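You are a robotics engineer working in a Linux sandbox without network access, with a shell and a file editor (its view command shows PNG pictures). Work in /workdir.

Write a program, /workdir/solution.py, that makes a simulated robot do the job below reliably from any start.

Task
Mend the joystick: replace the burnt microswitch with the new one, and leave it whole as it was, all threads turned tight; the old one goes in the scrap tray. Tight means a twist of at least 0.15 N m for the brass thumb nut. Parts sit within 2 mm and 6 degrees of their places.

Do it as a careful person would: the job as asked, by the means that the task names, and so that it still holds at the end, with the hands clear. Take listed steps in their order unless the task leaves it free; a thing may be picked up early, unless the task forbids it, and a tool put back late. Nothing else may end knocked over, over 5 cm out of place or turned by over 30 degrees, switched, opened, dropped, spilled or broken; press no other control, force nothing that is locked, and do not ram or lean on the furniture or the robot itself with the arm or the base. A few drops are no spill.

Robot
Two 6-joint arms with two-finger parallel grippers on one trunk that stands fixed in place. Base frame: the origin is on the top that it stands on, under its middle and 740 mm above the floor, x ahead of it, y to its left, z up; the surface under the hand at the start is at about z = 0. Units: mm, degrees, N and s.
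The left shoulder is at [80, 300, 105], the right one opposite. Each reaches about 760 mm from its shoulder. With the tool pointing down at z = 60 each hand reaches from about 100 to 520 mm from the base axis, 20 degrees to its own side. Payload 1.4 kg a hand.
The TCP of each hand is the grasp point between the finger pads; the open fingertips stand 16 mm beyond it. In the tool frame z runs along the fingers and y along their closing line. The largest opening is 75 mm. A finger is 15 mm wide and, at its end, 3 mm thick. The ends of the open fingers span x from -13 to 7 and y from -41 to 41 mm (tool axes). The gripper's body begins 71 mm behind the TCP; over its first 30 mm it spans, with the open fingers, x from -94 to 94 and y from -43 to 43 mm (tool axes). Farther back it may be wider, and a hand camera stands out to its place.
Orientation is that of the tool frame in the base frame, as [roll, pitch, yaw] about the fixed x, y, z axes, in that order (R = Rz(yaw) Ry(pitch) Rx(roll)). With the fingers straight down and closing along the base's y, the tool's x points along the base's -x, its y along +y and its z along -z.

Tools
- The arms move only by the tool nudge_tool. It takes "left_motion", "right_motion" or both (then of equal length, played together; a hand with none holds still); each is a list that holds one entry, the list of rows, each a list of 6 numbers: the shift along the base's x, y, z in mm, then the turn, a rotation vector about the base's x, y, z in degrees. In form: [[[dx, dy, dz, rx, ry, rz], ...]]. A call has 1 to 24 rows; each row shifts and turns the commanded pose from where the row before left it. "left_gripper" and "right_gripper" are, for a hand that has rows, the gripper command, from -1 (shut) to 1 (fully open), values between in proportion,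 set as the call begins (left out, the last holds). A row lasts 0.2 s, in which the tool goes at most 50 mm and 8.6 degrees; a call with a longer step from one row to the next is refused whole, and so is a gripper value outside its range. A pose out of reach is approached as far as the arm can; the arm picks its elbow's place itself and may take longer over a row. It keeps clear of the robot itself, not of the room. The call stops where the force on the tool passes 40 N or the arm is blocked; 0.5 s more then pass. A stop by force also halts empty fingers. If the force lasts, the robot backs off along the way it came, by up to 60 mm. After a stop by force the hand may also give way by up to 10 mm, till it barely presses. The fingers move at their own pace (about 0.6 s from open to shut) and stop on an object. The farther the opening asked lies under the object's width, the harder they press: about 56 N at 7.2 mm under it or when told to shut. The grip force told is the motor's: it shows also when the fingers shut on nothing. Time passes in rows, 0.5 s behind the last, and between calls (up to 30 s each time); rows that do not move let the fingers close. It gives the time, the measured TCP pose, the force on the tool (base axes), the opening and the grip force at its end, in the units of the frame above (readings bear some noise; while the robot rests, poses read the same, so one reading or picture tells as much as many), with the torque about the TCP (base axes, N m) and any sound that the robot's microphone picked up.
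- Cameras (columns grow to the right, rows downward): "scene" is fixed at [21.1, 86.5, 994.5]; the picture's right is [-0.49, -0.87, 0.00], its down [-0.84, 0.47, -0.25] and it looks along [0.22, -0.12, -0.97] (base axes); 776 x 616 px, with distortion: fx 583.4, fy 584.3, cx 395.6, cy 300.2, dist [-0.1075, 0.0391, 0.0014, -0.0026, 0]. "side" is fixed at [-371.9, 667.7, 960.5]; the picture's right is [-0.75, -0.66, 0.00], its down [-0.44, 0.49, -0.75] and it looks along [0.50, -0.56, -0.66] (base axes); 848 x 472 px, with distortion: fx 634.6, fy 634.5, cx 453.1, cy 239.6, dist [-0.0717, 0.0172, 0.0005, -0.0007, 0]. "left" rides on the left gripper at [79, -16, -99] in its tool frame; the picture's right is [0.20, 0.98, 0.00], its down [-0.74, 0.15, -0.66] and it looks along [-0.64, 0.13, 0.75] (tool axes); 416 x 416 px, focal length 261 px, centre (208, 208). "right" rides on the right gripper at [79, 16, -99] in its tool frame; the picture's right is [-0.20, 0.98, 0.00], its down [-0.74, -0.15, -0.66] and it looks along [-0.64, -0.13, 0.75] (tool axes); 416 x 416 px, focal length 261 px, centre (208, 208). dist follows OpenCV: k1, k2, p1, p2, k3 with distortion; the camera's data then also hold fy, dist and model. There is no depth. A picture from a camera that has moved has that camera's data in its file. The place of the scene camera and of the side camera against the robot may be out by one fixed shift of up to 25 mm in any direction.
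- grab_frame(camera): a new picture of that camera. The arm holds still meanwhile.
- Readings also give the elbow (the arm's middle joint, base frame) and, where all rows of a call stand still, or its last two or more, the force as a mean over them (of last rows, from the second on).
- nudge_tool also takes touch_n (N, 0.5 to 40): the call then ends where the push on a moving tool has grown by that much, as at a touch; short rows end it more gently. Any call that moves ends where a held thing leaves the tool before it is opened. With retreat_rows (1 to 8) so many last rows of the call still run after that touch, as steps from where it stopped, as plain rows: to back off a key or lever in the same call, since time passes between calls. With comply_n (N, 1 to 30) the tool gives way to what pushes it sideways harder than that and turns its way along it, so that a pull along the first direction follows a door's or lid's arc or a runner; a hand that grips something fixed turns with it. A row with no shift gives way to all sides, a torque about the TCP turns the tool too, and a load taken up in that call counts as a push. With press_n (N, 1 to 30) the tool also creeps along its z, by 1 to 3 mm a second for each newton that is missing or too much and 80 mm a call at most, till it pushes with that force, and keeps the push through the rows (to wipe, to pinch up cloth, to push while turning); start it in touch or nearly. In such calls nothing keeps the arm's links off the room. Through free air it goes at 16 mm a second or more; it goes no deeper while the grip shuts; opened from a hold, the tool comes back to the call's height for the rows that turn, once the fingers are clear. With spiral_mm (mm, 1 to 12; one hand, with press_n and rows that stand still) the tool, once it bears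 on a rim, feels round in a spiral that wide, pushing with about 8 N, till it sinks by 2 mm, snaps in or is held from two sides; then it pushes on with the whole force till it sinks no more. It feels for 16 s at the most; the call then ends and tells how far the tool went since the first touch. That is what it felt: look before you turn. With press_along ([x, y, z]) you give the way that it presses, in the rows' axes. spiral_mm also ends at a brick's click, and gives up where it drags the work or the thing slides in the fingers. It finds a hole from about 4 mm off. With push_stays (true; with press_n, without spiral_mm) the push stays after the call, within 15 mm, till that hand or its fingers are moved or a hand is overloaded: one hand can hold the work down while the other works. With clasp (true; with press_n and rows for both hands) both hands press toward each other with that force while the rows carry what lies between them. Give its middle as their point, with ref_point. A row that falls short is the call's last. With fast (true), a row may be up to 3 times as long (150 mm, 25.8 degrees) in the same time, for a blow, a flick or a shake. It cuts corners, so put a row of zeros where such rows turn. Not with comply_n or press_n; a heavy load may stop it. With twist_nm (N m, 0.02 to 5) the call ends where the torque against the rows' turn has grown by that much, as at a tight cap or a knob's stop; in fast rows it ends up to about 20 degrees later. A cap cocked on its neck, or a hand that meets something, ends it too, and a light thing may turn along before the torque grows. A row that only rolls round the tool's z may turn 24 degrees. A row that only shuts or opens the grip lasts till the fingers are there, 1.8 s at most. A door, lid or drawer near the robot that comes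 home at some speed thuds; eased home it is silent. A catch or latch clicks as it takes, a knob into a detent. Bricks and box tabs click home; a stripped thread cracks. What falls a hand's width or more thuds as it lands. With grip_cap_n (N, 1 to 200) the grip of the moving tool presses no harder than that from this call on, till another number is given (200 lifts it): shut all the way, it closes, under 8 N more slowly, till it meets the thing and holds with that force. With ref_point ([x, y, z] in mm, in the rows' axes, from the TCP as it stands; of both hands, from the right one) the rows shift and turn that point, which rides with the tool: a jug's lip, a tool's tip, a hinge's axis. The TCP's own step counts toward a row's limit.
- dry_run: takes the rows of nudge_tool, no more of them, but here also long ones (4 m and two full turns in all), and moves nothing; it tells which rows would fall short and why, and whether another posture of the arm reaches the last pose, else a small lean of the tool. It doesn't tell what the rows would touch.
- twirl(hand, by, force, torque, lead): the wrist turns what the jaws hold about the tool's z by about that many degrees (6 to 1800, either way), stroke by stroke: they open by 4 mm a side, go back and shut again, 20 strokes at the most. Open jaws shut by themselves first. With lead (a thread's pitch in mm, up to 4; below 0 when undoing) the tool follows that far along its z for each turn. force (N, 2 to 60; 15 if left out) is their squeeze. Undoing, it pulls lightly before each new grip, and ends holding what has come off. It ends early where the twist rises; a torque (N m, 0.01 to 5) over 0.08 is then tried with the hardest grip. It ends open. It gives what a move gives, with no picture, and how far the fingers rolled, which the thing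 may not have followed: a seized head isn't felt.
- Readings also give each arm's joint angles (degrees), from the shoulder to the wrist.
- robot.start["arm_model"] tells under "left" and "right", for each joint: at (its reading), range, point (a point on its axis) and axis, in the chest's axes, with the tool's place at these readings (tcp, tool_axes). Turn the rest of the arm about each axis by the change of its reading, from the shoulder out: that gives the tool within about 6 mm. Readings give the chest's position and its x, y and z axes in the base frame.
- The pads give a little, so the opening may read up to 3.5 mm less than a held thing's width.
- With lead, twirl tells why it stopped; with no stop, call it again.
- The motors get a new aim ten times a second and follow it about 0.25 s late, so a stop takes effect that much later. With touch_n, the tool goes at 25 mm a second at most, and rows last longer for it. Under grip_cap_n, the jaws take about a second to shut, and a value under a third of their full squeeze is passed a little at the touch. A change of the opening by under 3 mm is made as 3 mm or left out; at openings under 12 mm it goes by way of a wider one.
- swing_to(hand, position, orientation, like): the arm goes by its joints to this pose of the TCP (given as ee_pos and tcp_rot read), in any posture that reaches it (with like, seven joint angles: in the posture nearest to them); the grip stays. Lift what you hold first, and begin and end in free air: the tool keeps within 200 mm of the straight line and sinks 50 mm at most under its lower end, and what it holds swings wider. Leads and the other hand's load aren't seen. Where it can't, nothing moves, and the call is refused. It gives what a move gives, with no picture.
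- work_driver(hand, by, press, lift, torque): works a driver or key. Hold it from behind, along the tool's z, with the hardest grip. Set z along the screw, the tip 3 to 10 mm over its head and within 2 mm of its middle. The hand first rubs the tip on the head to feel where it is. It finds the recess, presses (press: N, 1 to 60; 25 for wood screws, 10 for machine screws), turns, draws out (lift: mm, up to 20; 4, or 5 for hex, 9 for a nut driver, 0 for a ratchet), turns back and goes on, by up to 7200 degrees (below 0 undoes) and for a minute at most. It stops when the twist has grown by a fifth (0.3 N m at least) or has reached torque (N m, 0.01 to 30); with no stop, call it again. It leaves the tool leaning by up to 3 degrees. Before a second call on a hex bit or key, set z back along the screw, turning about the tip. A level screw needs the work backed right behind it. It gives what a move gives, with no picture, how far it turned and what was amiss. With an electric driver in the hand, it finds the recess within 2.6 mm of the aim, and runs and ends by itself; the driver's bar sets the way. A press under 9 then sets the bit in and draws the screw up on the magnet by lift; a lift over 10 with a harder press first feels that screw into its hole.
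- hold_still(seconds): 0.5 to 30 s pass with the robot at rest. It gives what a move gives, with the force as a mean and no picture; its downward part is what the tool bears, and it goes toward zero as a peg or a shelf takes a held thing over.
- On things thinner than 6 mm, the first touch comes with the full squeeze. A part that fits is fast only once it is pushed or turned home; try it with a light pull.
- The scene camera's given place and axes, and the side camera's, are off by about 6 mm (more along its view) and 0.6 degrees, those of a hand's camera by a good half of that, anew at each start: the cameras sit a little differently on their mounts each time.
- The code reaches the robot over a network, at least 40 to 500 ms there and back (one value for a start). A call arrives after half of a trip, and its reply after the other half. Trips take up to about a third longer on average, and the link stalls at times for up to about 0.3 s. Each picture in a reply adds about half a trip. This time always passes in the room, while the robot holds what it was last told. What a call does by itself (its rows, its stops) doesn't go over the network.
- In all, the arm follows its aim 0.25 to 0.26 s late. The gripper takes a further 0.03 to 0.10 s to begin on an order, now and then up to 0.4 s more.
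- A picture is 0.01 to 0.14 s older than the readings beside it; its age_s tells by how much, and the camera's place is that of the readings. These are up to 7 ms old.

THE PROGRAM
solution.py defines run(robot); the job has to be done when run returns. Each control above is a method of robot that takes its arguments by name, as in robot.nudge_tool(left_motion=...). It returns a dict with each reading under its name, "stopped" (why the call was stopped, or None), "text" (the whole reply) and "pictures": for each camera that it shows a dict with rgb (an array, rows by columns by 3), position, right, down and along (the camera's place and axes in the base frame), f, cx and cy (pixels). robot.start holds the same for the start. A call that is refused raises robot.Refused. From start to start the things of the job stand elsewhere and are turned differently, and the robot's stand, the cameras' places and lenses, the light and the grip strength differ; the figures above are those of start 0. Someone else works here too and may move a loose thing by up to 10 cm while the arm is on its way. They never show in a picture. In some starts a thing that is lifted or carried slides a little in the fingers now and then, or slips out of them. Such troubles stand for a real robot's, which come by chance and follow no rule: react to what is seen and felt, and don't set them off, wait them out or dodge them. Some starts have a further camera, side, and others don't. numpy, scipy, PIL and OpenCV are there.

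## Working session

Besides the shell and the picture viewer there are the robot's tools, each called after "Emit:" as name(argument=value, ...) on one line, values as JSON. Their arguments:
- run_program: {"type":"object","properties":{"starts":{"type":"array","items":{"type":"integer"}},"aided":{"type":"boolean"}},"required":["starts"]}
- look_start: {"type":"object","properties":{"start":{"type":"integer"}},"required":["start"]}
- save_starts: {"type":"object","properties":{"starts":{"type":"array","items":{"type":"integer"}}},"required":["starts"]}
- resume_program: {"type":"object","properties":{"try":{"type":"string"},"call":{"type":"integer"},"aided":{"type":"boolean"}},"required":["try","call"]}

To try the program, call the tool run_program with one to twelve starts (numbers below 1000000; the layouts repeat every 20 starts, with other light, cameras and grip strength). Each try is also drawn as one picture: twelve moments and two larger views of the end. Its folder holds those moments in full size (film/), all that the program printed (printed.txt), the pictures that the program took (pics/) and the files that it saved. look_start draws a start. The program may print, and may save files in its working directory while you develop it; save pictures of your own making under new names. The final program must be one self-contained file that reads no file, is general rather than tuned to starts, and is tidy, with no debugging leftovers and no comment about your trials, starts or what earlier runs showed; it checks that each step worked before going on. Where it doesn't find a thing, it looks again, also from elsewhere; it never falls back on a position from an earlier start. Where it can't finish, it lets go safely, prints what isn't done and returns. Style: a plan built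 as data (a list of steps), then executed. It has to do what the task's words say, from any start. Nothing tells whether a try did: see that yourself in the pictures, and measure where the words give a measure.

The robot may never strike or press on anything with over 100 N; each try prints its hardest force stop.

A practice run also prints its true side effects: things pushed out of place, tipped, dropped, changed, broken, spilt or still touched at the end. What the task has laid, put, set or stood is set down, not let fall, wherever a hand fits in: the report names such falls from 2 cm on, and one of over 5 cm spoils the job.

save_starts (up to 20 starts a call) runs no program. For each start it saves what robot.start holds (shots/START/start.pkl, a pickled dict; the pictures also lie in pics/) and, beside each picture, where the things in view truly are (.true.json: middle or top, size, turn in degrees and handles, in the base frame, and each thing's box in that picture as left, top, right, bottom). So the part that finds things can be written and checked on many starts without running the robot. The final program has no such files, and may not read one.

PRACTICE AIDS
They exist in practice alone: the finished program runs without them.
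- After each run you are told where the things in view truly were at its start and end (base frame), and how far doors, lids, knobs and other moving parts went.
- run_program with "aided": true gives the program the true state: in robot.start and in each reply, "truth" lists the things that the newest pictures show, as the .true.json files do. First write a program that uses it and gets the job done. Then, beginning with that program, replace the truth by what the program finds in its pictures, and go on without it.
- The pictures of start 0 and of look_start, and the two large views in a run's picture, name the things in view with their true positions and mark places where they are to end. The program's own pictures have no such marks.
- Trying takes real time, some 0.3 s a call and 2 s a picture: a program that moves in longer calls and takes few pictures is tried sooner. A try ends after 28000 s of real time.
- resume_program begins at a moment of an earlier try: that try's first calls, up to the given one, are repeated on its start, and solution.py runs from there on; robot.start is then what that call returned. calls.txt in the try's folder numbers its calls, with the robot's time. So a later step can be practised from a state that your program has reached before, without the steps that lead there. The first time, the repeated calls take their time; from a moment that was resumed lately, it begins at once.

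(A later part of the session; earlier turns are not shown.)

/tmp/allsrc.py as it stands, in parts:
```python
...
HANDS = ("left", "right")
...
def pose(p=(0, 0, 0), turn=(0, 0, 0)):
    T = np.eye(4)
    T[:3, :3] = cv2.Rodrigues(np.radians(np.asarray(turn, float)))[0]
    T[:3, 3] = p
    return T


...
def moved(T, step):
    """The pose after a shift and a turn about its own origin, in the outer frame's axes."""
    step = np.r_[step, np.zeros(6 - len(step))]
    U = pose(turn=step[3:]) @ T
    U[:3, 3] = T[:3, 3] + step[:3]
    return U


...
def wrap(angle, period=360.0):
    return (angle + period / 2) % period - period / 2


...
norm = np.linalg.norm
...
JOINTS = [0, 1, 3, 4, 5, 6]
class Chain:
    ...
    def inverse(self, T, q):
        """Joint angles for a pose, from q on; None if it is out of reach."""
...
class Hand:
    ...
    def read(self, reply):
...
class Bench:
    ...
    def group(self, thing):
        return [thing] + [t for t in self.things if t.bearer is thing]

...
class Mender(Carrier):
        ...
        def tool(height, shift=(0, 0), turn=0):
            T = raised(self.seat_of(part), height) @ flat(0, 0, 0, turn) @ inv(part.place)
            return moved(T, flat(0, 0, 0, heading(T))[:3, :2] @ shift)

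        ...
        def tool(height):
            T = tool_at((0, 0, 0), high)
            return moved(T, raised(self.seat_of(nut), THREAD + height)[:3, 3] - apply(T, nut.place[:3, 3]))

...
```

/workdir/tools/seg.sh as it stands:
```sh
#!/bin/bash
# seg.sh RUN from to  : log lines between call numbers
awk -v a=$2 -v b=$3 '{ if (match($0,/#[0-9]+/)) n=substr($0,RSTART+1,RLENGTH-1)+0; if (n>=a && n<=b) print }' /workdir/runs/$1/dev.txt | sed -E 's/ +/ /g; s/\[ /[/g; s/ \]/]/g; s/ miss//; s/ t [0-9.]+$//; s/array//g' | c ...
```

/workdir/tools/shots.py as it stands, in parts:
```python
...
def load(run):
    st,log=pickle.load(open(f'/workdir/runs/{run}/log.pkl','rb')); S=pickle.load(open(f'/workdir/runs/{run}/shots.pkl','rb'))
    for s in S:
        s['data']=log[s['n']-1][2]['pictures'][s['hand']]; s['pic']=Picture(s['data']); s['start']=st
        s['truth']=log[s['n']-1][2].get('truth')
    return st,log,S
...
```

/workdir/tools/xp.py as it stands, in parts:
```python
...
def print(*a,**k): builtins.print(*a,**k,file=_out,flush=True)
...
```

```bash
cd /workdir; grep -h "stroke #" runs/021_start{101,112,202,213,108,203,211,219,200}/dev.txt | head -0; for s in 101 112 202 213 108 203 211 219 200 304 400 414; do echo $s; grep "stroke #" runs/021_start$s/dev.txt | python -c "
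import sys,re,numpy as np
m=[[float(x) for x in re.search(r'miss \[([^\]]*)\]',l).group(1).split()] for l in sys.stdin]
m=np.array(m); d=np.hypot(m[:,0],m[:,1]); print(len(m),np.percentile(d,[50,90,99,100]).round(1))"; done; bash tools/seg.sh 021_start108 385 405 160
```

```text
101
74 [1.1 2.  5.  9.4]
112
74 [0.8 1.6 3.5 5.3]
202
74 [1.5 3.  3.7 3.7]
213
74 [1.1 1.6 2.1 2.3]
108
77 [ 1.9 12.7 39.3 43.3]
203
38 [1.3 2.5 2.9 3.1]
211
36 [1.5 2.6 2.9 2.9]
219
36 [0.9 1.5 3.6 4. ]
200
38 [1.1 2.3 3.5 4. ]
304
17 [1.8 2.7 2.9 3. ]
400
38 [2.  3.1 4.9 4.9]
414
36 [1.6 2.2 2.5 2.6]
 fit #385 sight joystick 0.87 122 [-1.95 -2.18 0.33 0.17 -0.32 -0.04]
 fit #385 watch_held left nut 0.82 5 [-0.01 -0. -0.01 -0.01 -0. -0.]
 fit #385 watch_held left nut 0.83 5 [-0.02 0.1 -0.12 -0.27 0. -0.]
 come_down #386 [-0.58 0.06 -0.41 0.03 -0.15 0.16] F [0.4 -0.4 0.4] w 23.2 28.8
 come_down #387 [1.01 -0.4 0.48 -0.15 -0.2 -0.15] F [0.2 -0.1 -0.6] w 23.2 28.5
 start_nut #388 [-0.18 -0.09 3.53 0. -0.12 -0.27] F [1.4 -0.6 5.1] w 23.2 28.6
 stroke #389 58 -178 (3,) {'press': 3} [-0.54 -0.35 -0.72 0.28 -0.6 0.31] F [0.9 0.4 0.3] M -0.01 w 22.8 19.3 h 5.74
 comes_off #390 [0.02 0.4 -4.79 0.52 -0.36 0.16] F [1. 1.5 -5.1] w 22.8 19.6
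 comes_off #391 [-0.3 -0.15 -0.39 0.44 -0.43 0.13] F [-0.1 -0.1 -0.8] w 22.8 19.7
 stroke #392 -178 58 () {} [-0.32 -1.05 -0.44 -0.08 0.24 -0.55] F [0.3 -1.2 1.] M -0.01 w 39.9 0.1 h 5.74
 fit #393 sight joystick 0.86 132 [-0.29 -0.36 0.21 0.19 -0.18 0.03]
 stroke #394 58 -178 (3,) {'press': np.int64(3)} [1.91 0.18 -0.71 -0.03 -0.8 0.8] F [1.6 -2.4 2.2] M 0.04 w 23.2 19.4 h 5.09
 stroke #395 -178 58 () {} [0.16 0.77 1.48 -0.15 -0.08 0.34] F [1.3 -1.2 0.7] M -0.05 w 39.9 0.1 h 5.09
 stroke #396 58 -178 (3,) {'press': np.int64(0)} [1.49 -0.82 0.64 0.4 -1.01 0.88] F [1.4 1. 0.6] M 0.06 w 22.8 18.9 h 4.43
 stroke #397 -178 58 () {} [-0.22 -1.53 -2.47 0.35 -0.02 -0.19] F [1.7 -1.2 0.1] M -0.02 w 39.9 0.1 h 4.43
 stroke #398 58 -178 (3,) {'press': np.int64(0)} [7.03 -0.34 -2.1 0.3 -1.46 0.94] F [1.8 0.4 -1.] M 0.04 w 23.2 23.8 h 3.78
 stroke #399 -178 58 () {} [-1.26 -0.24 0.71 -0.13 0.15 0.05] F [0.7 -1.4 0.6] M -0.04 w 40.3 0.1 h 3.78
 fit #400 sight joystick 0.85 132 [3.21 0.9 -0.02 0.24 -0.15 -2.66]
 stroke #401 58 -178 (3,) {'press': np.int64(0)} [16.34 -1.41 1. -0.39 -3.64 1.21] F [3.6 -1.6 0.] M 0.0 w 23.2 23.4 h 3.12
 stroke #402 -178 58 () {} [35.02 -14.92 8.49 -4.46 -7.81 2.15] F [6.5 -1.2 1.8] M -0.06 w 39.5 0.0 h 3.12
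Trouble: the fingers have no hold on the left nut.
 recover #404 [0.4 -0.47 0.36 -0.19 -0.37 -0.14] F [-1.2 0.4 -0.8] w 20.5 0.1
== screw_on left nut #404
 go #405 left [278. -14. 161.] -177 [-0.86 -0.46 -2.24 0.04 -0. -0.26]
```

```bash
cd /workdir; cat tools/ld.py; cat > /tmp/a2.py <<'E'
exec(open('/workdir/tools/ld.py').read())
import pickle
np.set_printoptions(precision=1,suppress=True,linewidth=200)
st,log=pickle.load(open('runs/021_start108/log.pkl','rb'))
ch=Chain(st,'left'); print(ch.points,ch.tool[:3,3])
def P(r):
    T=pose(r['left_ee_pos']); T[:3,:3]=Rotation.from_euler('xyz',r['left_tcp_rot'],degrees=True).as_matrix(); return T
for i in (44,46,49,61,398,401,402):
    j=i-2
    while 'left_joint angles' not in log[j][2]: j-=1
    r0=log[j][2]; n,k,r=log[i-1]
    q=np.array(r0['left_joint angles'])[JOINTS]; T=P(r0); Q=[]
    for row in k['left_motion'][0]:
        T=moved(T,row); q=ch.inverse(T,q); Q.append(q)
    print(i,np.array(r['left_joint angles'])[JOINTS],r['text'].split('\n')[0][:150]); print(np.array(Q).T)
E
python /tmp/a2.py
```

```text
import glob,sys,pickle,json
_src=''.join(open(f).read() for f in sorted(glob.glob('/workdir/dev/[a-w]_*.py')))
exec(compile(_src,'/tmp/allsrc.py','exec')); open('/tmp/allsrc.py','w').write(_src)
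np.set_printoptions(precision=2,suppress=True,linewidth=220)
def draw(pic,outs,sc=3,box=None,gam=.7,label=''):
    im=(255*np.clip(pic.rgb[...,::-1],0,1)**gam).astype(np.uint8)
    if box is None: box=(0,0,*pic.size)
    x,y,w,h=map(int,box); x=int(np.clip(x,0,pic.size[0]-w)); y=int(np.clip(y,0,pic.size[1]-h))
    im=cv2.resize(im[y:y+h,x:x+w],None,fx=sc,fy=sc,interpolation=cv2.INTER_CUBIC)
    for k,o in enumerate(outs):
        if o is None or not len(o.at): continue
        g=o.match(np.zeros(len(o.at)),.6)[2]/o.weight
        for a,s,gg in zip(o.at,o.span,g):
            p=((a-.6*s-(x,y)+.5)*sc-.5)*16; q=((a+.6*s-(x,y)+.5)*sc-.5)*16
            cv2.line(im,tuple(p.astype(int)),tuple(q.astype(int)),[(0,255,0),(255,255,0),(255,255,255)][k%3] if gg>.5 else (255,0,255),1,cv2.LINE_AA,4)
    cv2.putText(im,label,(4,14),0,.5,(0,255,255),1)
    return im
def mont(ims,cols,out='/workdir/out/m.png'):
    H=max(i.shape[0] for i in ims);W=max(i.shape[1] for i in ims); rows=-(-len(ims)//cols)
    c=np.zeros((rows*H,cols*W,3),np.uint8)
    for k,i in enumerate(ims): c[k//cols*H:k//cols*H+i.shape[0],k%cols*W:k%cols*W+i.shape[1]]=i
    cv2.imwrite(out,c)
[[ 60.1 300.1  64.2]
 [ 80.1 299.9 105.1]
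 [192.6 299.  344. ]
 [444.8 296.9 345. ]
 [483.5 296.6 270.6]
 [443.6 296.7 235.7]] [398.1 295.8 105.2]
44 [ 55.3  14.7  82.4  77.8  89.1 114.6] time_s: 134.3
[[  67.7   69.    69.1   67.7   66.5   64.7   62.3   59.8   57.4   55.7   54.6   54.3   55.4   55.9]
 [  14.8   16.9   19.6   22.8   26.2   29.2   30.8   30.6   28.1   24.9   21.3   18.1   15.5   13.7]
 [  82.2   79.2   75.6   71.1   66.1   61.7   59.2   59.6   63.7   68.5   73.6   78.1   81.5   83.9]
 [  77.7   78.8   79.7   81.    82.5   83.9   84.7   84.4   82.5   80.8   79.1   77.9   77.    76.5]
 [  89.    89.7   89.5   89.4   89.3   89.2   88.5   88.5   88.5   88.7   88.8   88.9   89.1   89.2]
 [-112.4 -100.3  -85.9  -68.9  -50.   -29.8   -8.9   12.2   33.2   53.5   72.5   89.6  104.2  115.6]]
46 [ 54.2  16.1  80.6  79.1  90.4 114.4] time_s: 141.9
[[  67.7   69.    69.2   67.9   66.7   64.9   62.4   59.8   57.4   55.5   54.4   54.    55.    55.5]
 [  13.8   17.    19.7   23.1   26.7   29.9   31.9   31.9   29.5   26.3   22.6   19.3   16.5   14.6]
 [  83.6   79.    75.3   70.6   65.3   60.5   57.5   57.6   61.5   66.4   71.7   76.4   80.    82.5]
 [  77.1   79.    80.    81.5   83.3   85.1   86.2   86.2   84.5   82.7   80.9   79.5   78.5   77.8]
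 [  89.1   89.8   89.8   89.7   89.7   89.6   88.8   88.7   88.5   88.4   88.3   88.3   88.4   88.3]
 [-112.  -100.3  -85.8  -68.7  -49.8  -29.7   -8.8   12.3   33.1   53.3   72.2   89.3  103.8  115.2]]
49 [ 52.2  18.1  77.7  80.7  91.6 101.5] time_s: 150.2
[[  67.6   66.5   67.6   66.4   65.3   63.5   61.1   58.6   56.2   54.3   53.1   52.6   53.5   54. ]
 [  14.7   17.3   20.    23.4   27.1   30.5   32.6   32.8   30.4   27.3   23.7   20.3   17.5   15.6]
 [  82.    78.5   74.9   70.1   64.7   59.6   56.3   56.1   60.    64.8   70.2   74.9   78.7   81.2]
 [  77.9   79.1   80.1   81.6   83.5   85.3   86.6   86.7   85.    83.3   81.5   80.    79.    78.3]
 [  89.    88.9   89.6   89.6   89.6   89.5   89.4   88.7   88.6   88.5   88.4   88.3   88.3   88.4]
 [-112.3 -102.   -87.4  -70.3  -51.3  -31.1  -10.2   10.9   31.8   52.    70.8   87.8  102.3  113.6]]
61 [ 52.1  16.9  79.5  78.8  89.7 113.8] time_s: 179.0
[[  66.3   67.1   67.5   66.3   65.3   63.5   61.    58.2   55.6   53.5   52.1   51.5   52.2   52.6]
 [  15.1   15.9   18.8   22.6   26.8   30.9   33.8   34.6   32.4   29.1   25.2   21.4   18.3   16. ]
 [  81.7   79.1   75.2   69.9   63.7   57.5   52.9   51.7   55.4   60.6   66.5   71.9   76.1   79.2]
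 [  77.9   78.5   79.8   81.8   84.4   87.3   89.6   90.6   89.3   87.4   85.3   83.3   81.8   80.7]
 [  89.    90.3   90.7   91.    91.1   91.1   90.8   89.7   89.    88.4   87.7   87.3   86.9   86.8]
 [-112.6 -100.8  -86.1  -68.9  -49.9  -29.7   -8.9   12.    32.7   52.6   71.2   88.   102.4  113.7]]
398 [  63.9   17.    80.2   77.2   90.4 -112. ] time_s: 830.3
[[  52.2   51.4   51.5   52.5   54.    56.1   58.6   61.    62.9   64.1   64.5   64.    63.5]
 [  17.9   20.2   22.9   26.2   29.4   31.6   32.1   29.8   26.8   23.2   19.9   17.3   15.4]
 [  78.8   75.8   72.    67.4   62.6   59.1   58.2   61.    65.6   70.8   75.5   79.1   81.5]
 [  78.6   79.6   80.5   81.6   82.8   83.7   83.6   82.2   80.5   79.    77.8   77.1   76.7]
 [  89.9   89.8   90.8   90.9   90.2   90.    89.7   89.3   88.9   88.5   88.2   88.    88. ]
 [ 111.2   98.8   83.1   64.6   44.    22.1   -0.5  -23.2  -45.3  -66.2  -85.  -101.  -113.3]]
401 [  62.7   17.4   79.5   75.8   92.1 -112.9] time_s: 837.9
[[  52.    50.9   51.2   52.    53.5   55.6   58.1   60.5   62.5   63.6   64.    63.5   63. ]
 [  17.3   21.1   23.8   27.2   30.4   32.7   33.2   30.7   27.6   23.9   20.5   17.8   15.9]
 [  79.1   74.8   70.8   66.    61.    57.4   56.7   59.7   64.5   70.    74.9   78.6   81. ]
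 [  78.7   79.9   80.8   82.1   83.4   84.3   84.2   82.6   80.8   79.1   77.8   77.    76.5]
 [  89.4   90.8   91.    91.1   90.4   90.4   90.1   89.8   89.4   89.    88.7   88.5   88.4]
 [ 111.3   98.2   82.6   64.1   43.5   21.6   -1.   -23.6  -45.8  -66.7  -85.5 -101.5 -113.8]]
402 [ 50.1  17.8  77.4  71.4  93.  111.4] time_s: 841.4
[[  62.7   63.5   63.6   62.8   61.2   58.8   55.9   52.9   50.4   48.6   47.8   47.7   48.3]
 [  17.4   20.9   24.7   29.6   35.    39.8   42.1   39.8   35.5   30.3   25.4   21.5   18.7]
 [  79.5   75.4   69.8   62.5   53.9   45.9   41.9   45.2   52.6   61.    68.4   74.2   78.1]
 [  75.8   77.9   80.4   83.8   87.9   91.8   93.7   91.9   88.3   84.2   80.7   78.1   76.4]
 [  92.    92.1   92.1   92.7   92.1   91.1   90.    88.8   87.8   87.2   86.8   86.8   86.2]
 [-112.9 -100.3  -84.5  -65.8  -45.3  -23.6   -1.5   20.6   42.1   62.5   80.9   96.5  108.7]]
```

```bash
cd /workdir; ls runs/021_start108 runs/021_start108/film; grep -v "^[0-9]* *\(nudge\|grab\)" runs/021_start108/calls.txt | head -5; cat runs/021_start108/printed.txt | tail -20
```

```text
runs/021_start108:
calls.txt
dev.txt
film
film.png
log.pkl
pics
printed.txt
shots.pkl
solution.py

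runs/021_start108/film:
00_0s.png
01_49s.png
02_89s.png
03_134s.png
04_189s.png
05_239s.png
06_331s.png
07_412s.png
08_572s.png
09_787s.png
10_875s.png
11_995s.png
1 0.1 s grab_frame
2 4.2 s nudge_tool
3 4.4 s grab_frame
4 8.5 s nudge_tool
5 8.6 s grab_frame
```

```bash
cd /workdir; cat > /tmp/a3.py <<'E'
import pickle,numpy as np,sys
st,log=pickle.load(open('runs/021_start108/log.pkl','rb'))
last=None
for i,(n,k,r) in enumerate(log):
    if 'truth' in r:
        t=[(t['name'][:6],t['centre'],t['yaw'],t['tilt']) for t in r['truth'] if 'tilt' in t and ('joystick' in t['name'] or 'hous' in t['name'] or 'guard' in t['name'] or 'nut' in t['name'])]
        if (i<110 or i>375) and t!=last: print(i+1,r.get('time_s'),t); last=t
print([t['name'] for t in st['truth']])
print([ (i+1,r['text'].split('\n')[0]) for i,(n,k,r) in enumerate(log) if 'sound' in r['text'] or 'heard' in r['text']][:20])
E
python /tmp/a3.py | cut -c1-260 | head -70
```

```text
1 None [('dust g', [248.0, -60.0, 118.0], -90.0, 0), ('brass ', [248.0, -15.0, 128.0], -90.0, 0), ('brass ', [248.0, -105.0, 128.0], -90.0, 0), ('joysti', [320.0, -60.0, 5.0], -90.0, 0), ('arcade', [248.0, -60.0, 70.0], -90.0, 0), ('joysti', [587.0, -50.0, 133
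4 8.5 [('dust g', [248.0, -60.0, 118.0], -90.0, 0), ('brass ', [248.0, -15.0, 128.0], -90.0, 0), ('brass ', [248.0, -105.0, 128.0], -90.0, 0), ('arcade', [248.0, -60.0, 70.0], -90.0, 0), ('joysti', [320.0, -60.0, 5.0], -90.0, 0), ('joysti', [587.0, -50.0, 133.
12 28.9 [('dust g', [248.0, -60.0, 118.0], -90.0, 0), ('brass ', [248.0, -15.0, 128.0], -90.0, 0), ('brass ', [248.0, -105.0, 128.0], -90.0, 0), ('arcade', [248.0, -60.0, 70.0], -90.0, 0), ('joysti', [320.0, -60.0, 5.0], -90.0, 0)]
16 40.3 [('dust g', [248.0, -60.0, 118.0], -90.0, 0), ('brass ', [248.0, -15.0, 128.0], -90.0, 0), ('brass ', [248.0, -105.0, 128.0], -90.0, 0), ('arcade', [248.0, -60.0, 70.0], -90.0, 0), ('joysti', [320.0, -60.0, 5.0], -90.0, 0), ('joysti', [587.0, -50.0, 13
20 60.7 [('dust g', [248.0, -60.0, 118.0], -90.0, 0), ('brass ', [248.0, -15.0, 128.0], -90.0, 0), ('brass ', [248.0, -105.0, 128.0], -90.0, 0), ('arcade', [248.0, -60.0, 70.0], -90.0, 0), ('joysti', [320.0, -60.0, 5.0], -90.0, 0)]
23 79.0 [('dust g', [248.0, -60.0, 118.0], -90.0, 0), ('brass ', [248.0, -15.0, 128.0], -90.0, 0), ('brass ', [248.0, -105.0, 128.0], -90.0, 0), ('arcade', [248.0, -60.0, 70.0], -90.0, 0), ('joysti', [320.0, -60.0, 5.0], -90.0, 0), ('joysti', [587.0, -50.0, 13
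32 95.7 [('dust g', [248.0, -60.0, 118.0], -90.0, 0), ('brass ', [248.0, -15.0, 129.0], 149.0, 0), ('brass ', [248.0, -105.0, 128.0], -90.0, 0), ('arcade', [248.0, -60.0, 70.0], -90.0, 0), ('joysti', [320.0, -60.0, 5.0], -90.0, 0), ('joysti', [587.0, -50.0, 13
35 103.4 [('dust g', [248.0, -60.0, 118.0], -90.0, 0), ('brass ', [248.0, -15.0, 129.0], 28.0, 0), ('brass ', [248.0, -105.0, 128.0], -90.0, 0), ('arcade', [248.0, -60.0, 70.0], -90.0, 0), ('joysti', [320.0, -60.0, 5.0], -90.0, 0), ('joysti', [587.0, -50.0, 13
37 111.0 [('dust g', [248.0, -60.0, 118.0], -90.0, 0), ('brass ', [248.0, -15.0, 130.0], -92.0, 0), ('brass ', [248.0, -105.0, 128.0], -90.0, 0), ('arcade', [248.0, -60.0, 70.0], -90.0, 0), ('joysti', [320.0, -60.0, 5.0], -90.0, 0), ('joysti', [587.0, -50.0, 1
39 118.7 [('dust g', [248.0, -60.0, 118.0], -90.0, 0), ('brass ', [248.0, -15.0, 131.0], 148.0, 0), ('brass ', [248.0, -105.0, 128.0], -90.0, 0), ('arcade', [248.0, -60.0, 70.0], -90.0, 0), ('joysti', [320.0, -60.0, 5.0], -90.0, 0), ('joysti', [587.0, -50.0, 1
42 126.6 [('dust g', [248.0, -60.0, 118.0], -90.0, 0), ('brass ', [248.0, -15.0, 131.0], 27.0, 0), ('brass ', [248.0, -105.0, 128.0], -90.0, 0), ('arcade', [248.0, -60.0, 70.0], -90.0, 0), ('joysti', [320.0, -60.0, 5.0], -90.0, 0), ('joysti', [587.0, -50.0, 13
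44 134.3 [('dust g', [248.0, -60.0, 118.0], -90.0, 0), ('brass ', [248.0, -15.0, 132.0], -93.0, 0), ('brass ', [248.0, -105.0, 128.0], -90.0, 0), ('arcade', [248.0, -60.0, 70.0], -90.0, 0), ('joysti', [320.0, -60.0, 5.0], -90.0, 0), ('joysti', [587.0, -50.0, 1
46 141.9 [('dust g', [254.0, -58.0, 118.0], -95.0, 0), ('brass ', [257.0, -13.0, 133.0], 146.0, 0), ('brass ', [250.0, -103.0, 128.0], -95.0, 0), ('arcade', [254.0, -58.0, 70.0], -95.0, 0), ('joysti', [320.0, -60.0, 5.0], -90.0, 0), ('joysti', [587.0, -50.0, 1
47 145.7 [('dust g', [254.0, -58.0, 118.0], -95.0, 0), ('brass ', [257.0, -13.0, 133.0], 97.0, 0), ('brass ', [250.0, -103.0, 128.0], -95.0, 0), ('arcade', [254.0, -58.0, 70.0], -95.0, 0), ('joysti', [320.0, -60.0, 5.0], -90.0, 0), ('joysti', [587.0, -50.0, 13
49 150.2 [('dust g', [254.0, -58.0, 118.0], -95.0, 0), ('brass ', [257.0, -13.0, 133.0], -51.0, 0), ('brass ', [250.0, -103.0, 128.0], -95.0, 0), ('arcade', [254.0, -58.0, 70.0], -95.0, 0), ('joysti', [320.0, -60.0, 5.0], -90.0, 0), ('joysti', [587.0, -50.0, 1
61 179.0 [('dust g', [262.0, -56.0, 118.0], -101.0, 0), ('brass ', [271.0, -12.0, 134.0], -173.0, 0), ('brass ', [254.0, -100.0, 128.0], -101.0, 0), ('arcade', [262.0, -56.0, 70.0], -101.0, 0), ('joysti', [320.0, -60.0, 5.0], -90.0, 0), ('joysti', [587.0, -50.
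65 188.8 [('dust g', [262.0, -56.0, 118.0], -101.0, 0), ('brass ', [271.0, -12.0, 134.0], 139.0, 0), ('brass ', [254.0, -100.0, 128.0], -101.0, 0), ('arcade', [262.0, -56.0, 70.0], -101.0, 0), ('joysti', [320.0, -60.0, 5.0], -90.0, 0), ('joysti', [587.0, -50.0
68 193.0 [('dust g', [262.0, -56.0, 118.0], -101.0, 0), ('brass ', [271.0, -12.0, 134.0], -100.0, 0), ('brass ', [254.0, -100.0, 128.0], -101.0, 0), ('arcade', [262.0, -56.0, 70.0], -101.0, 0), ('joysti', [320.0, -60.0, 5.0], -90.0, 0), ('joysti', [587.0, -50.
78 215.1 [('dust g', [263.0, -56.0, 118.0], -100.0, 0), ('brass ', [271.0, -12.0, 134.0], 108.0, 0), ('brass ', [255.0, -100.0, 128.0], -100.0, 0), ('arcade', [263.0, -56.0, 70.0], -100.0, 0), ('joysti', [320.0, -60.0, 5.0], -90.0, 0), ('joysti', [587.0, -50.0
80 218.5 [('dust g', [263.0, -56.0, 118.0], -100.0, 0), ('brass ', [272.0, -11.0, 143.0], 110.0, 0), ('brass ', [255.0, -100.0, 128.0], -100.0, 0), ('arcade', [263.0, -56.0, 70.0], -100.0, 0), ('joysti', [320.0, -60.0, 5.0], -90.0, 0), ('joysti', [587.0, -50.0
81 219.8 [('dust g', [263.0, -56.0, 118.0], -100.0, 0), ('brass ', [271.0, -11.0, 146.0], 110.0, 0), ('brass ', [255.0, -100.0, 128.0], -100.0, 0), ('arcade', [263.0, -56.0, 70.0], -100.0, 0), ('joysti', [320.0, -60.0, 5.0], -90.0, 0), ('joysti', [587.0, -50.0
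82 224.5 [('dust g', [263.0, -56.0, 118.0], -100.0, 0), ('brass ', [251.0, 76.0, 41.0], 49.0, 1), ('brass ', [255.0, -100.0, 128.0], -100.0, 0), ('arcade', [263.0, -56.0, 70.0], -100.0, 0), ('joysti', [320.0, -60.0, 5.0], -90.0, 0)]
83 None [('dust g', [263.0, -56.0, 118.0], -100.0, 0), ('brass ', [251.0, 76.0, 41.0], 49.0, 1), ('brass ', [255.0, -100.0, 128.0], -100.0, 0), ('arcade', [263.0, -56.0, 70.0], -100.0, 0), ('joysti', [320.0, -60.0, 5.0], -90.0, 0), ('joysti', [587.0, -50.0, 13
84 226.5 [('dust g', [263.0, -56.0, 118.0], -100.0, 0), ('brass ', [253.0, 76.0, 20.0], 48.0, 0), ('brass ', [255.0, -100.0, 128.0], -100.0, 0), ('arcade', [263.0, -56.0, 70.0], -100.0, 0), ('joysti', [320.0, -60.0, 5.0], -90.0, 0), ('joysti', [587.0, -50.0, 1
85 227.8 [('dust g', [263.0, -56.0, 118.0], -100.0, 0), ('brass ', [253.0, 75.0, 17.0], 48.0, 0), ('brass ', [255.0, -100.0, 128.0], -100.0, 0), ('arcade', [263.0, -56.0, 70.0], -100.0, 0), ('joysti', [320.0, -60.0, 5.0], -90.0, 0), ('joysti', [587.0, -50.0, 1
91 238.5 [('dust g', [263.0, -56.0, 118.0], -100.0, 0), ('brass ', [253.0, 75.0, 17.0], 48.0, 0), ('brass ', [255.0, -100.0, 128.0], -100.0, 0), ('arcade', [263.0, -56.0, 70.0], -100.0, 0), ('joysti', [320.0, -60.0, 5.0], -90.0, 0)]
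92 244.1 [('dust g', [263.0, -56.0, 118.0], -100.0, 0), ('brass ', [253.0, 75.0, 17.0], 48.0, 0), ('brass ', [255.0, -100.0, 128.0], -100.0, 0), ('arcade', [263.0, -56.0, 70.0], -100.0, 0), ('joysti', [320.0, -60.0, 5.0], -90.0, 0), ('joysti', [587.0, -50.0, 1
100 256.4 [('dust g', [263.0, -56.0, 118.0], -100.0, 0), ('brass ', [253.0, 75.0, 17.0], 48.0, 0), ('brass ', [255.0, -100.0, 129.0], 131.0, 0), ('arcade', [263.0, -56.0, 70.0], -100.0, 0), ('joysti', [320.0, -60.0, 5.0], -90.0, 0), ('joysti', [587.0, -50.0, 1
101 259.9 [('dust g', [264.0, -56.0, 118.0], -100.0, 0), ('brass ', [253.0, 75.0, 17.0], 48.0, 0), ('brass ', [255.0, -100.0, 129.0], 131.0, 0), ('arcade', [263.0, -56.0, 70.0], -100.0, 0), ('joysti', [320.0, -60.0, 5.0], -90.0, 0), ('joysti', [587.0, -50.0, 1
103 263.7 [('dust g', [264.0, -56.0, 118.0], -100.0, 0), ('brass ', [253.0, 75.0, 17.0], 48.0, 0), ('brass ', [255.0, -100.0, 129.0], 9.0, 0), ('arcade', [263.0, -56.0, 70.0], -100.0, 0), ('joysti', [320.0, -60.0, 5.0], -90.0, 0), ('joysti', [587.0, -50.0, 133
105 270.9 [('dust g', [264.0, -56.0, 118.0], -100.0, 0), ('brass ', [253.0, 75.0, 17.0], 48.0, 0), ('brass ', [255.0, -100.0, 130.0], -115.0, 0), ('arcade', [263.0, -56.0, 70.0], -100.0, 0), ('joysti', [320.0, -60.0, 5.0], -90.0, 0), ('joysti', [587.0, -50.0, 
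107 278.2 [('dust g', [264.0, -56.0, 118.0], -100.0, 0), ('brass ', [253.0, 75.0, 17.0], 48.0, 0), ('brass ', [255.0, -100.0, 131.0], 121.0, 0), ('arcade', [263.0, -56.0, 70.0], -100.0, 0), ('joysti', [320.0, -60.0, 5.0], -90.0, 0), ('joysti', [587.0, -50.0, 1
110 285.8 [('dust g', [264.0, -56.0, 118.0], -100.0, 0), ('brass ', [253.0, 75.0, 17.0], 48.0, 0), ('brass ', [255.0, -100.0, 131.0], -4.0, 0), ('arcade', [263.0, -56.0, 70.0], -100.0, 0), ('joysti', [320.0, -60.0, 5.0], -90.0, 0), ('joysti', [587.0, -50.0, 13
377 None [('dust g', [262.0, -57.0, 118.0], -100.0, 0), ('brass ', [253.0, 75.0, 17.0], 48.0, 0), ('brass ', [255.0, -101.0, 128.0], 69.0, 0), ('arcade', [263.0, -56.0, 70.0], -100.0, 0), ('joysti', [320.0, -60.0, 5.0], -90.0, 0), ('joysti', [587.0, -50.0, 133
382 790.9 [('dust g', [262.0, -57.0, 118.0], -100.0, 0), ('brass ', [252.0, 76.0, 32.0], 48.0, 1), ('brass ', [255.0, -101.0, 128.0], 69.0, 0), ('arcade', [263.0, -56.0, 70.0], -100.0, 0), ('joysti', [320.0, -60.0, 5.0], -90.0, 0), ('joysti', [587.0, -50.0, 13
384 795.5 [('dust g', [262.0, -57.0, 118.0], -100.0, 0), ('brass ', [273.0, -10.0, 142.0], 107.0, 1), ('brass ', [255.0, -101.0, 128.0], 69.0, 0), ('arcade', [263.0, -56.0, 70.0], -100.0, 0), ('joysti', [320.0, -60.0, 5.0], -90.0, 0), ('joysti', [587.0, -50.0,
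386 798.1 [('dust g', [262.0, -57.0, 118.0], -100.0, 0), ('brass ', [269.0, -13.0, 138.0], 107.0, 0), ('brass ', [255.0, -101.0, 128.0], 69.0, 0), ('arcade', [263.0, -56.0, 70.0], -100.0, 0), ('joysti', [320.0, -60.0, 5.0], -90.0, 0), ('joysti', [587.0, -50.0,
387 800.4 [('dust g', [262.0, -57.0, 118.0], -100.0, 0), ('brass ', [271.0, -13.0, 139.0], 107.0, 0), ('brass ', [255.0, -101.0, 128.0], 69.0, 0), ('arcade', [263.0, -56.0, 70.0], -100.0, 0), ('joysti', [320.0, -60.0, 5.0], -90.0, 0), ('joysti', [587.0, -50.0,
388 802.6 [('dust g', [262.0, -57.0, 118.0], -100.0, 0), ('brass ', [271.0, -12.0, 134.0], 107.0, 0), ('brass ', [255.0, -100.0, 128.0], 69.0, 0), ('arcade', [263.0, -56.0, 70.0], -100.0, 0), ('joysti', [320.0, -60.0, 5.0], -90.0, 0), ('joysti', [587.0, -50.0,
389 805.9 [('dust g', [262.0, -57.0, 118.0], -100.0, 0), ('brass ', [271.0, -12.0, 133.0], -121.0, 0), ('brass ', [255.0, -100.0, 128.0], 69.0, 0), ('arcade', [263.0, -56.0, 70.0], -100.0, 0), ('joysti', [320.0, -60.0, 5.0], -90.0, 0), ('joysti', [587.0, -50.0
394 815.9 [('dust g', [263.0, -57.0, 118.0], -101.0, 0), ('brass ', [272.0, -12.0, 133.0], 4.0, 0), ('brass ', [255.0, -100.0, 128.0], 69.0, 0), ('arcade', [264.0, -56.0, 70.0], -101.0, 0), ('joysti', [320.0, -60.0, 5.0], -90.0, 0), ('joysti', [587.0, -50.0, 1
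396 823.1 [('dust g', [265.0, -56.0, 118.0], -102.0, 0), ('brass ', [275.0, -12.0, 132.0], 126.0, 0), ('brass ', [256.0, -100.0, 128.0], 67.0, 0), ('arcade', [265.0, -56.0, 70.0], -102.0, 0), ('joysti', [320.0, -60.0, 5.0], -90.0, 0), ('joysti', [587.0, -50.0,
397 826.6 [('dust g', [265.0, -56.0, 118.0], -102.0, 0), ('brass ', [275.0, -12.0, 132.0], 126.0, 0), ('brass ', [256.0, -100.0, 128.0], 68.0, 0), ('arcade', [265.0, -56.0, 70.0], -102.0, 0), ('joysti', [320.0, -60.0, 5.0], -90.0, 0), ('joysti', [587.0, -50.0,
398 830.3 [('dust g', [266.0, -56.0, 118.0], -103.0, 0), ('brass ', [277.0, -12.0, 131.0], -110.0, 0), ('brass ', [256.0, -99.0, 128.0], 66.0, 0), ('arcade', [267.0, -56.0, 70.0], -103.0, 0), ('joysti', [320.0, -60.0, 5.0], -90.0, 0), ('joysti', [587.0, -50.0,
401 837.9 [('dust g', [276.0, -55.0, 118.0], -111.0, 0), ('brass ', [292.0, -13.0, 131.0], 13.0, 0), ('brass ', [260.0, -97.0, 128.0], 59.0, 0), ('arcade', [276.0, -55.0, 70.0], -111.0, 0), ('joysti', [320.0, -60.0, 5.0], -90.0, 0), ('joysti', [587.0, -50.0, 1
402 841.4 [('dust g', [270.0, -53.0, 120.0], -111.0, 3), ('brass ', [286.0, -10.0, 133.0], 1.0, 3), ('brass ', [254.0, -95.0, 130.0], 59.0, 3), ('arcade', [273.0, -54.0, 72.0], -111.0, 3), ('joysti', [320.0, -60.0, 5.0], -90.0, 0), ('joysti', [587.0, -50.0, 13
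403 844.9 [('dust g', [275.0, -55.0, 118.0], -111.0, 0), ('brass ', [292.0, -13.0, 131.0], -28.0, 0), ('brass ', [260.0, -97.0, 128.0], 59.0, 0), ('arcade', [276.0, -55.0, 70.0], -111.0, 0), ('joysti', [320.0, -60.0, 5.0], -90.0, 0), ('joysti', [587.0, -50.0, 
418 871.3 [('dust g', [288.0, -55.0, 118.0], -121.0, 0), ('brass ', [311.0, -16.0, 130.0], 96.0, 0), ('brass ', [265.0, -93.0, 128.0], 49.0, 0), ('arcade', [288.0, -55.0, 70.0], -121.0, 0), ('joysti', [320.0, -60.0, 5.0], -90.0, 0), ('joysti', [587.0, -50.0, 1
419 874.8 [('dust g', [285.0, -53.0, 119.0], -121.0, 2), ('brass ', [308.0, -14.0, 131.0], 80.0, 2), ('brass ', [262.0, -91.0, 129.0], 49.0, 2), ('arcade', [287.0, -54.0, 71.0], -121.0, 2), ('joysti', [320.0, -60.0, 5.0], -90.0, 0), ('joysti', [587.0, -50.0, 1
420 878.4 [('dust g', [288.0, -55.0, 118.0], -121.0, 0), ('brass ', [311.0, -16.0, 130.0], 37.0, 0), ('brass ', [265.0, -93.0, 128.0], 49.0, 0), ('arcade', [288.0, -55.0, 70.0], -121.0, 0), ('joysti', [320.0, -60.0, 5.0], -90.0, 0), ('joysti', [587.0, -50.0, 1
435 905.0 [('dust g', [296.0, -56.0, 118.0], -127.0, 0), ('brass ', [324.0, -20.0, 129.0], 155.0, 0), ('brass ', [269.0, -91.0, 128.0], 42.0, 0), ('arcade', [297.0, -56.0, 70.0], -127.0, 0), ('joysti', [320.0, -60.0, 5.0], -90.0, 0), ('joysti', [587.0, -50.0, 
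436 908.5 [('dust g', [296.0, -56.0, 118.0], -127.0, 0), ('brass ', [324.0, -20.0, 129.0], -165.0, 0), ('brass ', [269.0, -91.0, 128.0], 42.0, 0), ('arcade', [297.0, -56.0, 70.0], -127.0, 0), ('joysti', [320.0, -60.0, 5.0], -90.0, 0), ('joysti', [587.0, -50.0,
437 912.1 [('dust g', [296.0, -56.0, 118.0], -127.0, 0), ('brass ', [324.0, -20.0, 129.0], -42.0, 0), ('brass ', [269.0, -91.0, 128.0], 42.0, 0), ('arcade', [297.0, -55.0, 70.0], -127.0, 0), ('joysti', [320.0, -60.0, 5.0], -90.0, 0), ('joysti', [587.0, -50.0, 
438 915.7 [('dust g', [296.0, -56.0, 118.0], -127.0, 0), ('brass ', [324.0, -20.0, 129.0], 65.0, 0), ('brass ', [269.0, -91.0, 128.0], 42.0, 0), ('arcade', [296.0, -55.0, 70.0], -127.0, 0), ('joysti', [320.0, -60.0, 5.0], -90.0, 0), ('joysti', [587.0, -50.0, 1
439 919.4 [('dust g', [296.0, -56.0, 118.0], -127.0, 0), ('brass ', [324.0, -19.0, 128.0], -173.0, 0), ('brass ', [269.0, -91.0, 128.0], 42.0, 0), ('arcade', [296.0, -55.0, 70.0], -127.0, 0), ('joysti', [320.0, -60.0, 5.0], -90.0, 0), ('joysti', [587.0, -50.0,
440 922.9 [('dust g', [288.0, -50.0, 121.0], -127.0, 5), ('brass ', [315.0, -13.0, 132.0], -175.0, 5), ('brass ', [261.0, -85.0, 131.0], 43.0, 5), ('arcade', [292.0, -52.0, 73.0], -127.0, 5), ('joysti', [320.0, -60.0, 5.0], -90.0, 0), ('joysti', [587.0, -50.0,
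442 926.8 [('dust g', [296.0, -55.0, 118.0], -127.0, 0), ('brass ', [323.0, -19.0, 128.0], -179.0, 0), ('brass ', [269.0, -91.0, 128.0], 43.0, 0), ('arcade', [296.0, -55.0, 70.0], -127.0, 0), ('joysti', [320.0, -60.0, 5.0], -90.0, 0), ('joysti', [587.0, -50.0,
443 928.5 [('dust g', [296.0, -55.0, 118.0], -127.0, 0), ('brass ', [323.0, -19.0, 128.0], 179.0, 0), ('brass ', [269.0, -91.0, 128.0], 43.0, 0), ('arcade', [296.0, -55.0, 70.0], -127.0, 0), ('joysti', [320.0, -60.0, 5.0], -90.0, 0), ('joysti', [587.0, -50.0, 
455 949.6 [('dust g', [296.0, -55.0, 118.0], -127.0, 0), ('brass ', [323.0, -19.0, 128.0], -164.0, 0), ('brass ', [269.0, -91.0, 128.0], 43.0, 0), ('arcade', [296.0, -55.0, 70.0], -127.0, 0), ('joysti', [320.0, -60.0, 5.0], -90.0, 0), ('joysti', [587.0, -50.0,
457 953.7 [('dust g', [304.0, -57.0, 118.0], -134.0, 0), ('brass ', [336.0, -25.0, 128.0], 38.0, 0), ('brass ', [274.0, -89.0, 128.0], 36.0, 0), ('arcade', [305.0, -57.0, 70.0], -134.0, 0), ('joysti', [320.0, -60.0, 5.0], -90.0, 0), ('joysti', [587.0, -50.0, 1
467 971.3 [('dust g', [304.0, -57.0, 117.0], -134.0, 0), ('brass ', [336.0, -25.0, 128.0], 38.0, 0), ('brass ', [274.0, -89.0, 128.0], 36.0, 0), ('arcade', [305.0, -57.0, 70.0], -134.0, 0), ('joysti', [320.0, -60.0, 5.0], -90.0, 0), ('joysti', [587.0, -50.0, 1
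469 974.0 [('dust g', [304.0, -57.0, 118.0], -134.0, 0), ('brass ', [336.0, -25.0, 128.0], 38.0, 0), ('brass ', [274.0, -89.0, 128.0], 36.0, 0), ('arcade', [305.0, -57.0, 70.0], -134.0, 0), ('joysti', [320.0, -60.0, 5.0], -90.0, 0), ('joysti', [587.0, -50.0, 1
470 976.2 [('dust g', [304.0, -57.0, 117.0], -134.0, 0), ('brass ', [336.0, -25.0, 128.0], 38.0, 0), ('brass ', [274.0, -89.0, 128.0], 36.0, 0), ('arcade', [305.0, -57.0, 70.0], -134.0, 0), ('joysti', [320.0, -60.0, 5.0], -90.0, 0), ('joysti', [587.0, -50.0, 1
471 978.5 [('dust g', [304.0, -57.0, 118.0], -134.0, 0), ('brass ', [336.0, -25.0, 128.0], 38.0, 0), ('brass ', [274.0, -89.0, 128.0], 36.0, 0), ('arcade', [305.0, -57.0, 70.0], -134.0, 0), ('joysti', [320.0, -60.0, 5.0], -90.0, 0), ('joysti', [587.0, -50.0, 1
472 979.6 [('dust g', [304.0, -57.0, 118.0], -134.0, 0), ('brass ', [336.0, -25.0, 128.0], 46.0, 0), ('brass ', [274.0, -89.0, 128.0], 36.0, 0), ('arcade', [305.0, -57.0, 70.0], -134.0, 0), ('joysti', [320.0, -60.0, 5.0], -90.0, 0), ('joysti', [587.0, -50.0, 1
473 980.9 [('dust g', [304.0, -57.0, 118.0], -134.0, 0), ('brass ', [337.0, -25.0, 128.0], 42.0, 0), ('brass ', [274.0, -89.0, 128.0], 36.0, 0), ('arcade', [305.0, -57.0, 70.0], -134.0, 0), ('joysti', [320.0, -60.0, 5.0], -90.0, 0), ('joysti', [587.0, -50.0, 1
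475 983.2 [('dust g', [304.0, -57.0, 118.0], -134.0, 0), ('brass ', [336.0, -25.0, 128.0], 42.0, 0), ('brass ', [274.0, -89.0, 128.0], 36.0, 0), ('arcade', [305.0, -57.0, 70.0], -134.0, 0), ('joysti', [320.0, -60.0, 5.0], -90.0, 0), ('joysti', [587.0, -50.0, 1
478 995.2 [('dust g', [304.0, -57.0, 118.0], -134.0, 0), ('brass ', [336.0, -25.0, 128.0], 42.0, 0), ('brass ', [274.0, -89.0, 128.0], 36.0, 0), ('arcade', [305.0, -57.0, 70.0], -134.0, 0), ('joysti', [320.0, -60.0, 5.0], -90.0, 0)]
['microswitch', 'microswitch', 'link board', 'gate plate', 'dust guard', 'brass thumb nut', 'brass thumb nut', 'burnt microswitch', 'scrap tray', 'duster', 'rag tub', 'scrap tray', 'joystick kit board', 'fuses case', 'arcade joystick', 'joystick leaflet']
[]
```

```bash
cd /workdir; cat > /tmp/a4.py <<'E'
exec(open('/workdir/tools/ld.py').read())
import pickle
np.set_printoptions(precision=1,suppress=True,linewidth=200)
for d in sorted(glob.glob('runs/021_start*')+glob.glob('runs/019_start*')):
    try: st,log=pickle.load(open(d+'/log.pkl','rb')); S=pickle.load(open(d+'/shots.pkl','rb'))
    except Exception as e: continue
    out=[]
    for hi,h in enumerate(HANDS):
        q3=[r[h+'_joint angles'][4] for n,k,r in log if h+'_joint angles' in r]
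        e=S[-1]['state']['hands'][hi]['error']
        out.append('%s max %.1f n>85 %d err %s pitch %.1f'%(h[0],max(q3),sum(np.array(q3)>85),e[1:5],e[1]-e[2]-e[3]))
    print(d[-12:],*out)
E
OMP_NUM_THREADS=1 python /tmp/a4.py
```

```text
Traceback (most recent call last):
  File "/tmp/a4.py", line 10, in <module>
    e=S[-1]['state']['hands'][hi]['error']
      ~^^^^
IndexError: list index out of range
```

```bash
cd /workdir; sed -i 's/    out=\[\]/    out=[]\n    if not S: continue/' /tmp/a4.py; OMP_NUM_THREADS=1 python /tmp/a4.py
```

```text
021_start101 l max 87.0 n>85 309 err [0.8 0.4 0.7 0.9] pitch -0.3 r max 87.4 n>85 33 err [0.9 0.2 1.3 0.7] pitch -0.6
021_start108 l max 87.8 n>85 199 err [ 1.2  0.2  4.2 -0.1] pitch -3.2 r max 87.5 n>85 190 err [ 1.1 -0.4 -5.4 -0.6] pitch 6.9
021_start112 l max 87.5 n>85 39 err [ 0.6  0.2 -0.6  0.6] pitch 1.0 r max 87.3 n>85 281 err [ 1.1 -0.  -0.4 -2.3] pitch 1.5
021_start200 l max 87.7 n>85 167 err [0.9 0.1 0.5 1.2] pitch 0.3 r max 87.5 n>85 130 err [ 0.8  0.2 -0.  -0.8] pitch 0.6
021_start202 l max 87.9 n>85 90 err [0.8 0.1 2.  0.6] pitch -1.3 r max 87.9 n>85 338 err [1.2 0.2 3.4 0.2] pitch -2.4
021_start203 l max 87.1 n>85 52 err [0.7 0.4 2.3 1.4] pitch -2.0 r max 87.4 n>85 57 err [ 0.9 -0.2 -2.6 -0.7] pitch 3.8
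021_start211 l max 87.3 n>85 16 err [ 0.5 -0.  -2.   1.2] pitch 2.5 r max 87.7 n>85 80 err [ 0.6 -0.1 -1.9 -0.9] pitch 2.7
021_start213 l max 86.8 n>85 310 err [ 1.  -0.3 -2.   1.3] pitch 3.4 r max 87.5 n>85 27 err [ 0.3  0.2 -0.4  2.3] pitch 0.5
021_start219 l max 87.2 n>85 131 err [ 0.5  0.1 -1.6  0.1] pitch 2.0 r max 87.3 n>85 42 err [0.9 0.1 0.8 0.4] pitch -0.1
021_start304 l max 87.6 n>85 292 err [0.7 1.1 2.2 1.5] pitch -2.6 r max 87.5 n>85 162 err [ 0.5  0.5  2.6 -1.7] pitch -2.6
021_start400 l max 87.3 n>85 187 err [0.5 0.  0.8 1.1] pitch -0.2 r max 87.2 n>85 234 err [ 0.8  0.1  0.1 -0.7] pitch 0.6
021_start414 l max 87.7 n>85 24 err [ 1.4 -0.7 -0.2  0.3] pitch 2.3 r max 87.0 n>85 300 err [1.  0.1 1.5 0.4] pitch -0.7
```

```bash
cd /workdir; cat > /tmp/a5.py <<'E'
exec(open('/workdir/tools/ld.py').read())
import pickle,re,collections
np.set_printoptions(precision=1,suppress=True,linewidth=200)
for d in sorted(glob.glob('runs/021_start*')+glob.glob('runs/018_start*')):
    try: st,log=pickle.load(open(d+'/log.pkl','rb')); S=pickle.load(open(d+'/shots.pkl','rb'))
    except Exception as e: continue
    if not S: continue
    miss={int(m.group(1)):[float(x) for x in m.group(2).split()] for m in re.finditer(r'stroke #(\d+) .*?miss \[([^\]]*)\]',open(d+'/dev.txt').read())}
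    states={s['n']:s['state'] for s in S}; ch={h:Chain(st,h) for h in HANDS}; cmd={}; G=collections.OrderedDict(); nuts=None
    for i,(n,k,r) in enumerate(log,1):
        if i in states: cmd={h:(states[i]['hands'][j]['command'],states[i]['hands'][j]['q']) for j,h in enumerate(HANDS)}
        if n=='nudge_tool' and cmd:
            h='left' if 'left_motion' in k else 'right'; T,q=cmd[h]; Q=[]
            for row in k[h+'_motion'][0]:
                T=moved(T,row)
                if k.get('fast'): q=ch[h].inverse(T,q); Q.append(q)
            cmd[h]=(T,np.array(r[h+'_joint angles'])[JOINTS])
            now=sorted([(t['centre'][1],t['yaw']) for t in r.get('truth',[]) if 'nut' in t['name'] and t['centre'][2]>120])
            if Q and i in miss and all(x is not None for x in Q):
                key=(h,int(round(T[1,3]/45)),i>250); g=G.setdefault(key,[[],[],[],[]]); g[0].append(np.max(Q,0)[3]); g[1].append(norm(miss[i][:2])); g[3].append(norm(T[:2,3]-ch[h].points[0,:2]))
                if k[h+'_gripper']>0 and nuts and len(now)==len(nuts): g[2].append(max(abs(wrap(a[1]-b[1])) for a,b in zip(now,nuts)))
            nuts=now
    print(d[-12:],*['| %s d%d q3 %.1f miss %.1f rub %d/%d'%(k[0][0],np.median(g[3]),np.max(g[0]),np.max(g[1]),sum(np.array(g[2])>12),len(g[2])) for k,g in G.items() if len(g[0])>3])
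E
OMP_NUM_THREADS=1 python /tmp/a5.py
```

```text
021_start101 | r d318 q3 83.3 miss 3.4 rub 0/9 | r d237 q3 80.8 miss 2.0 rub 0/8 | r d238 q3 81.3 miss 2.7 rub 0/9 | r d318 q3 82.8 miss 9.4 rub 0/9
021_start108 | l d378 q3 87.4 miss 12.1 rub 2/8 | r d272 q3 87.0 miss 2.9 rub 0/2 | r d271 q3 86.9 miss 2.7 rub 0/7 | r d268 q3 87.5 miss 12.0 rub 0/9 | l d398 q3 87.4 miss 43.3 rub 4/12
021_start112 | l d212 q3 83.4 miss 1.8 rub 0/8 | l d288 q3 82.3 miss 1.8 rub 0/9 | l d288 q3 82.6 miss 5.3 rub 0/9 | l d212 q3 83.6 miss 2.8 rub 0/9
021_start200 | l d324 q3 84.6 miss 1.9 rub 0/9 | r d312 q3 83.4 miss 4.0 rub 0/9
021_start202 | l d249 q3 79.5 miss 3.7 rub 0/8 | l d320 q3 80.8 miss 3.5 rub 0/9 | l d320 q3 81.9 miss 3.1 rub 0/9 | l d251 q3 80.0 miss 3.7 rub 0/9
021_start203 | l d304 q3 80.1 miss 3.1 rub 0/9 | r d276 q3 84.8 miss 2.7 rub 0/9
021_start211 | l d246 q3 82.9 miss 2.9 rub 0/8 | l d313 q3 85.9 miss 2.7 rub 0/9
021_start213 | r d299 q3 83.0 miss 2.3 rub 0/9 | r d235 q3 81.8 miss 2.1 rub 0/8 | r d232 q3 81.5 miss 1.6 rub 0/1 | r d231 q3 81.4 miss 1.3 rub 0/8 | r d294 q3 82.6 miss 1.7 rub 0/9
021_start219 | r d344 q3 85.9 miss 4.0 rub 0/9 | r d273 q3 79.7 miss 1.5 rub 0/8
021_start304 | l d251 q3 79.2 miss 3.0 rub 0/8
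021_start400 | l d323 q3 84.4 miss 2.4 rub 0/9 | r d312 q3 83.5 miss 4.9 rub 0/9
021_start414 | l d247 q3 81.4 miss 2.3 rub 0/8 | l d316 q3 84.3 miss 2.6 rub 0/9
```

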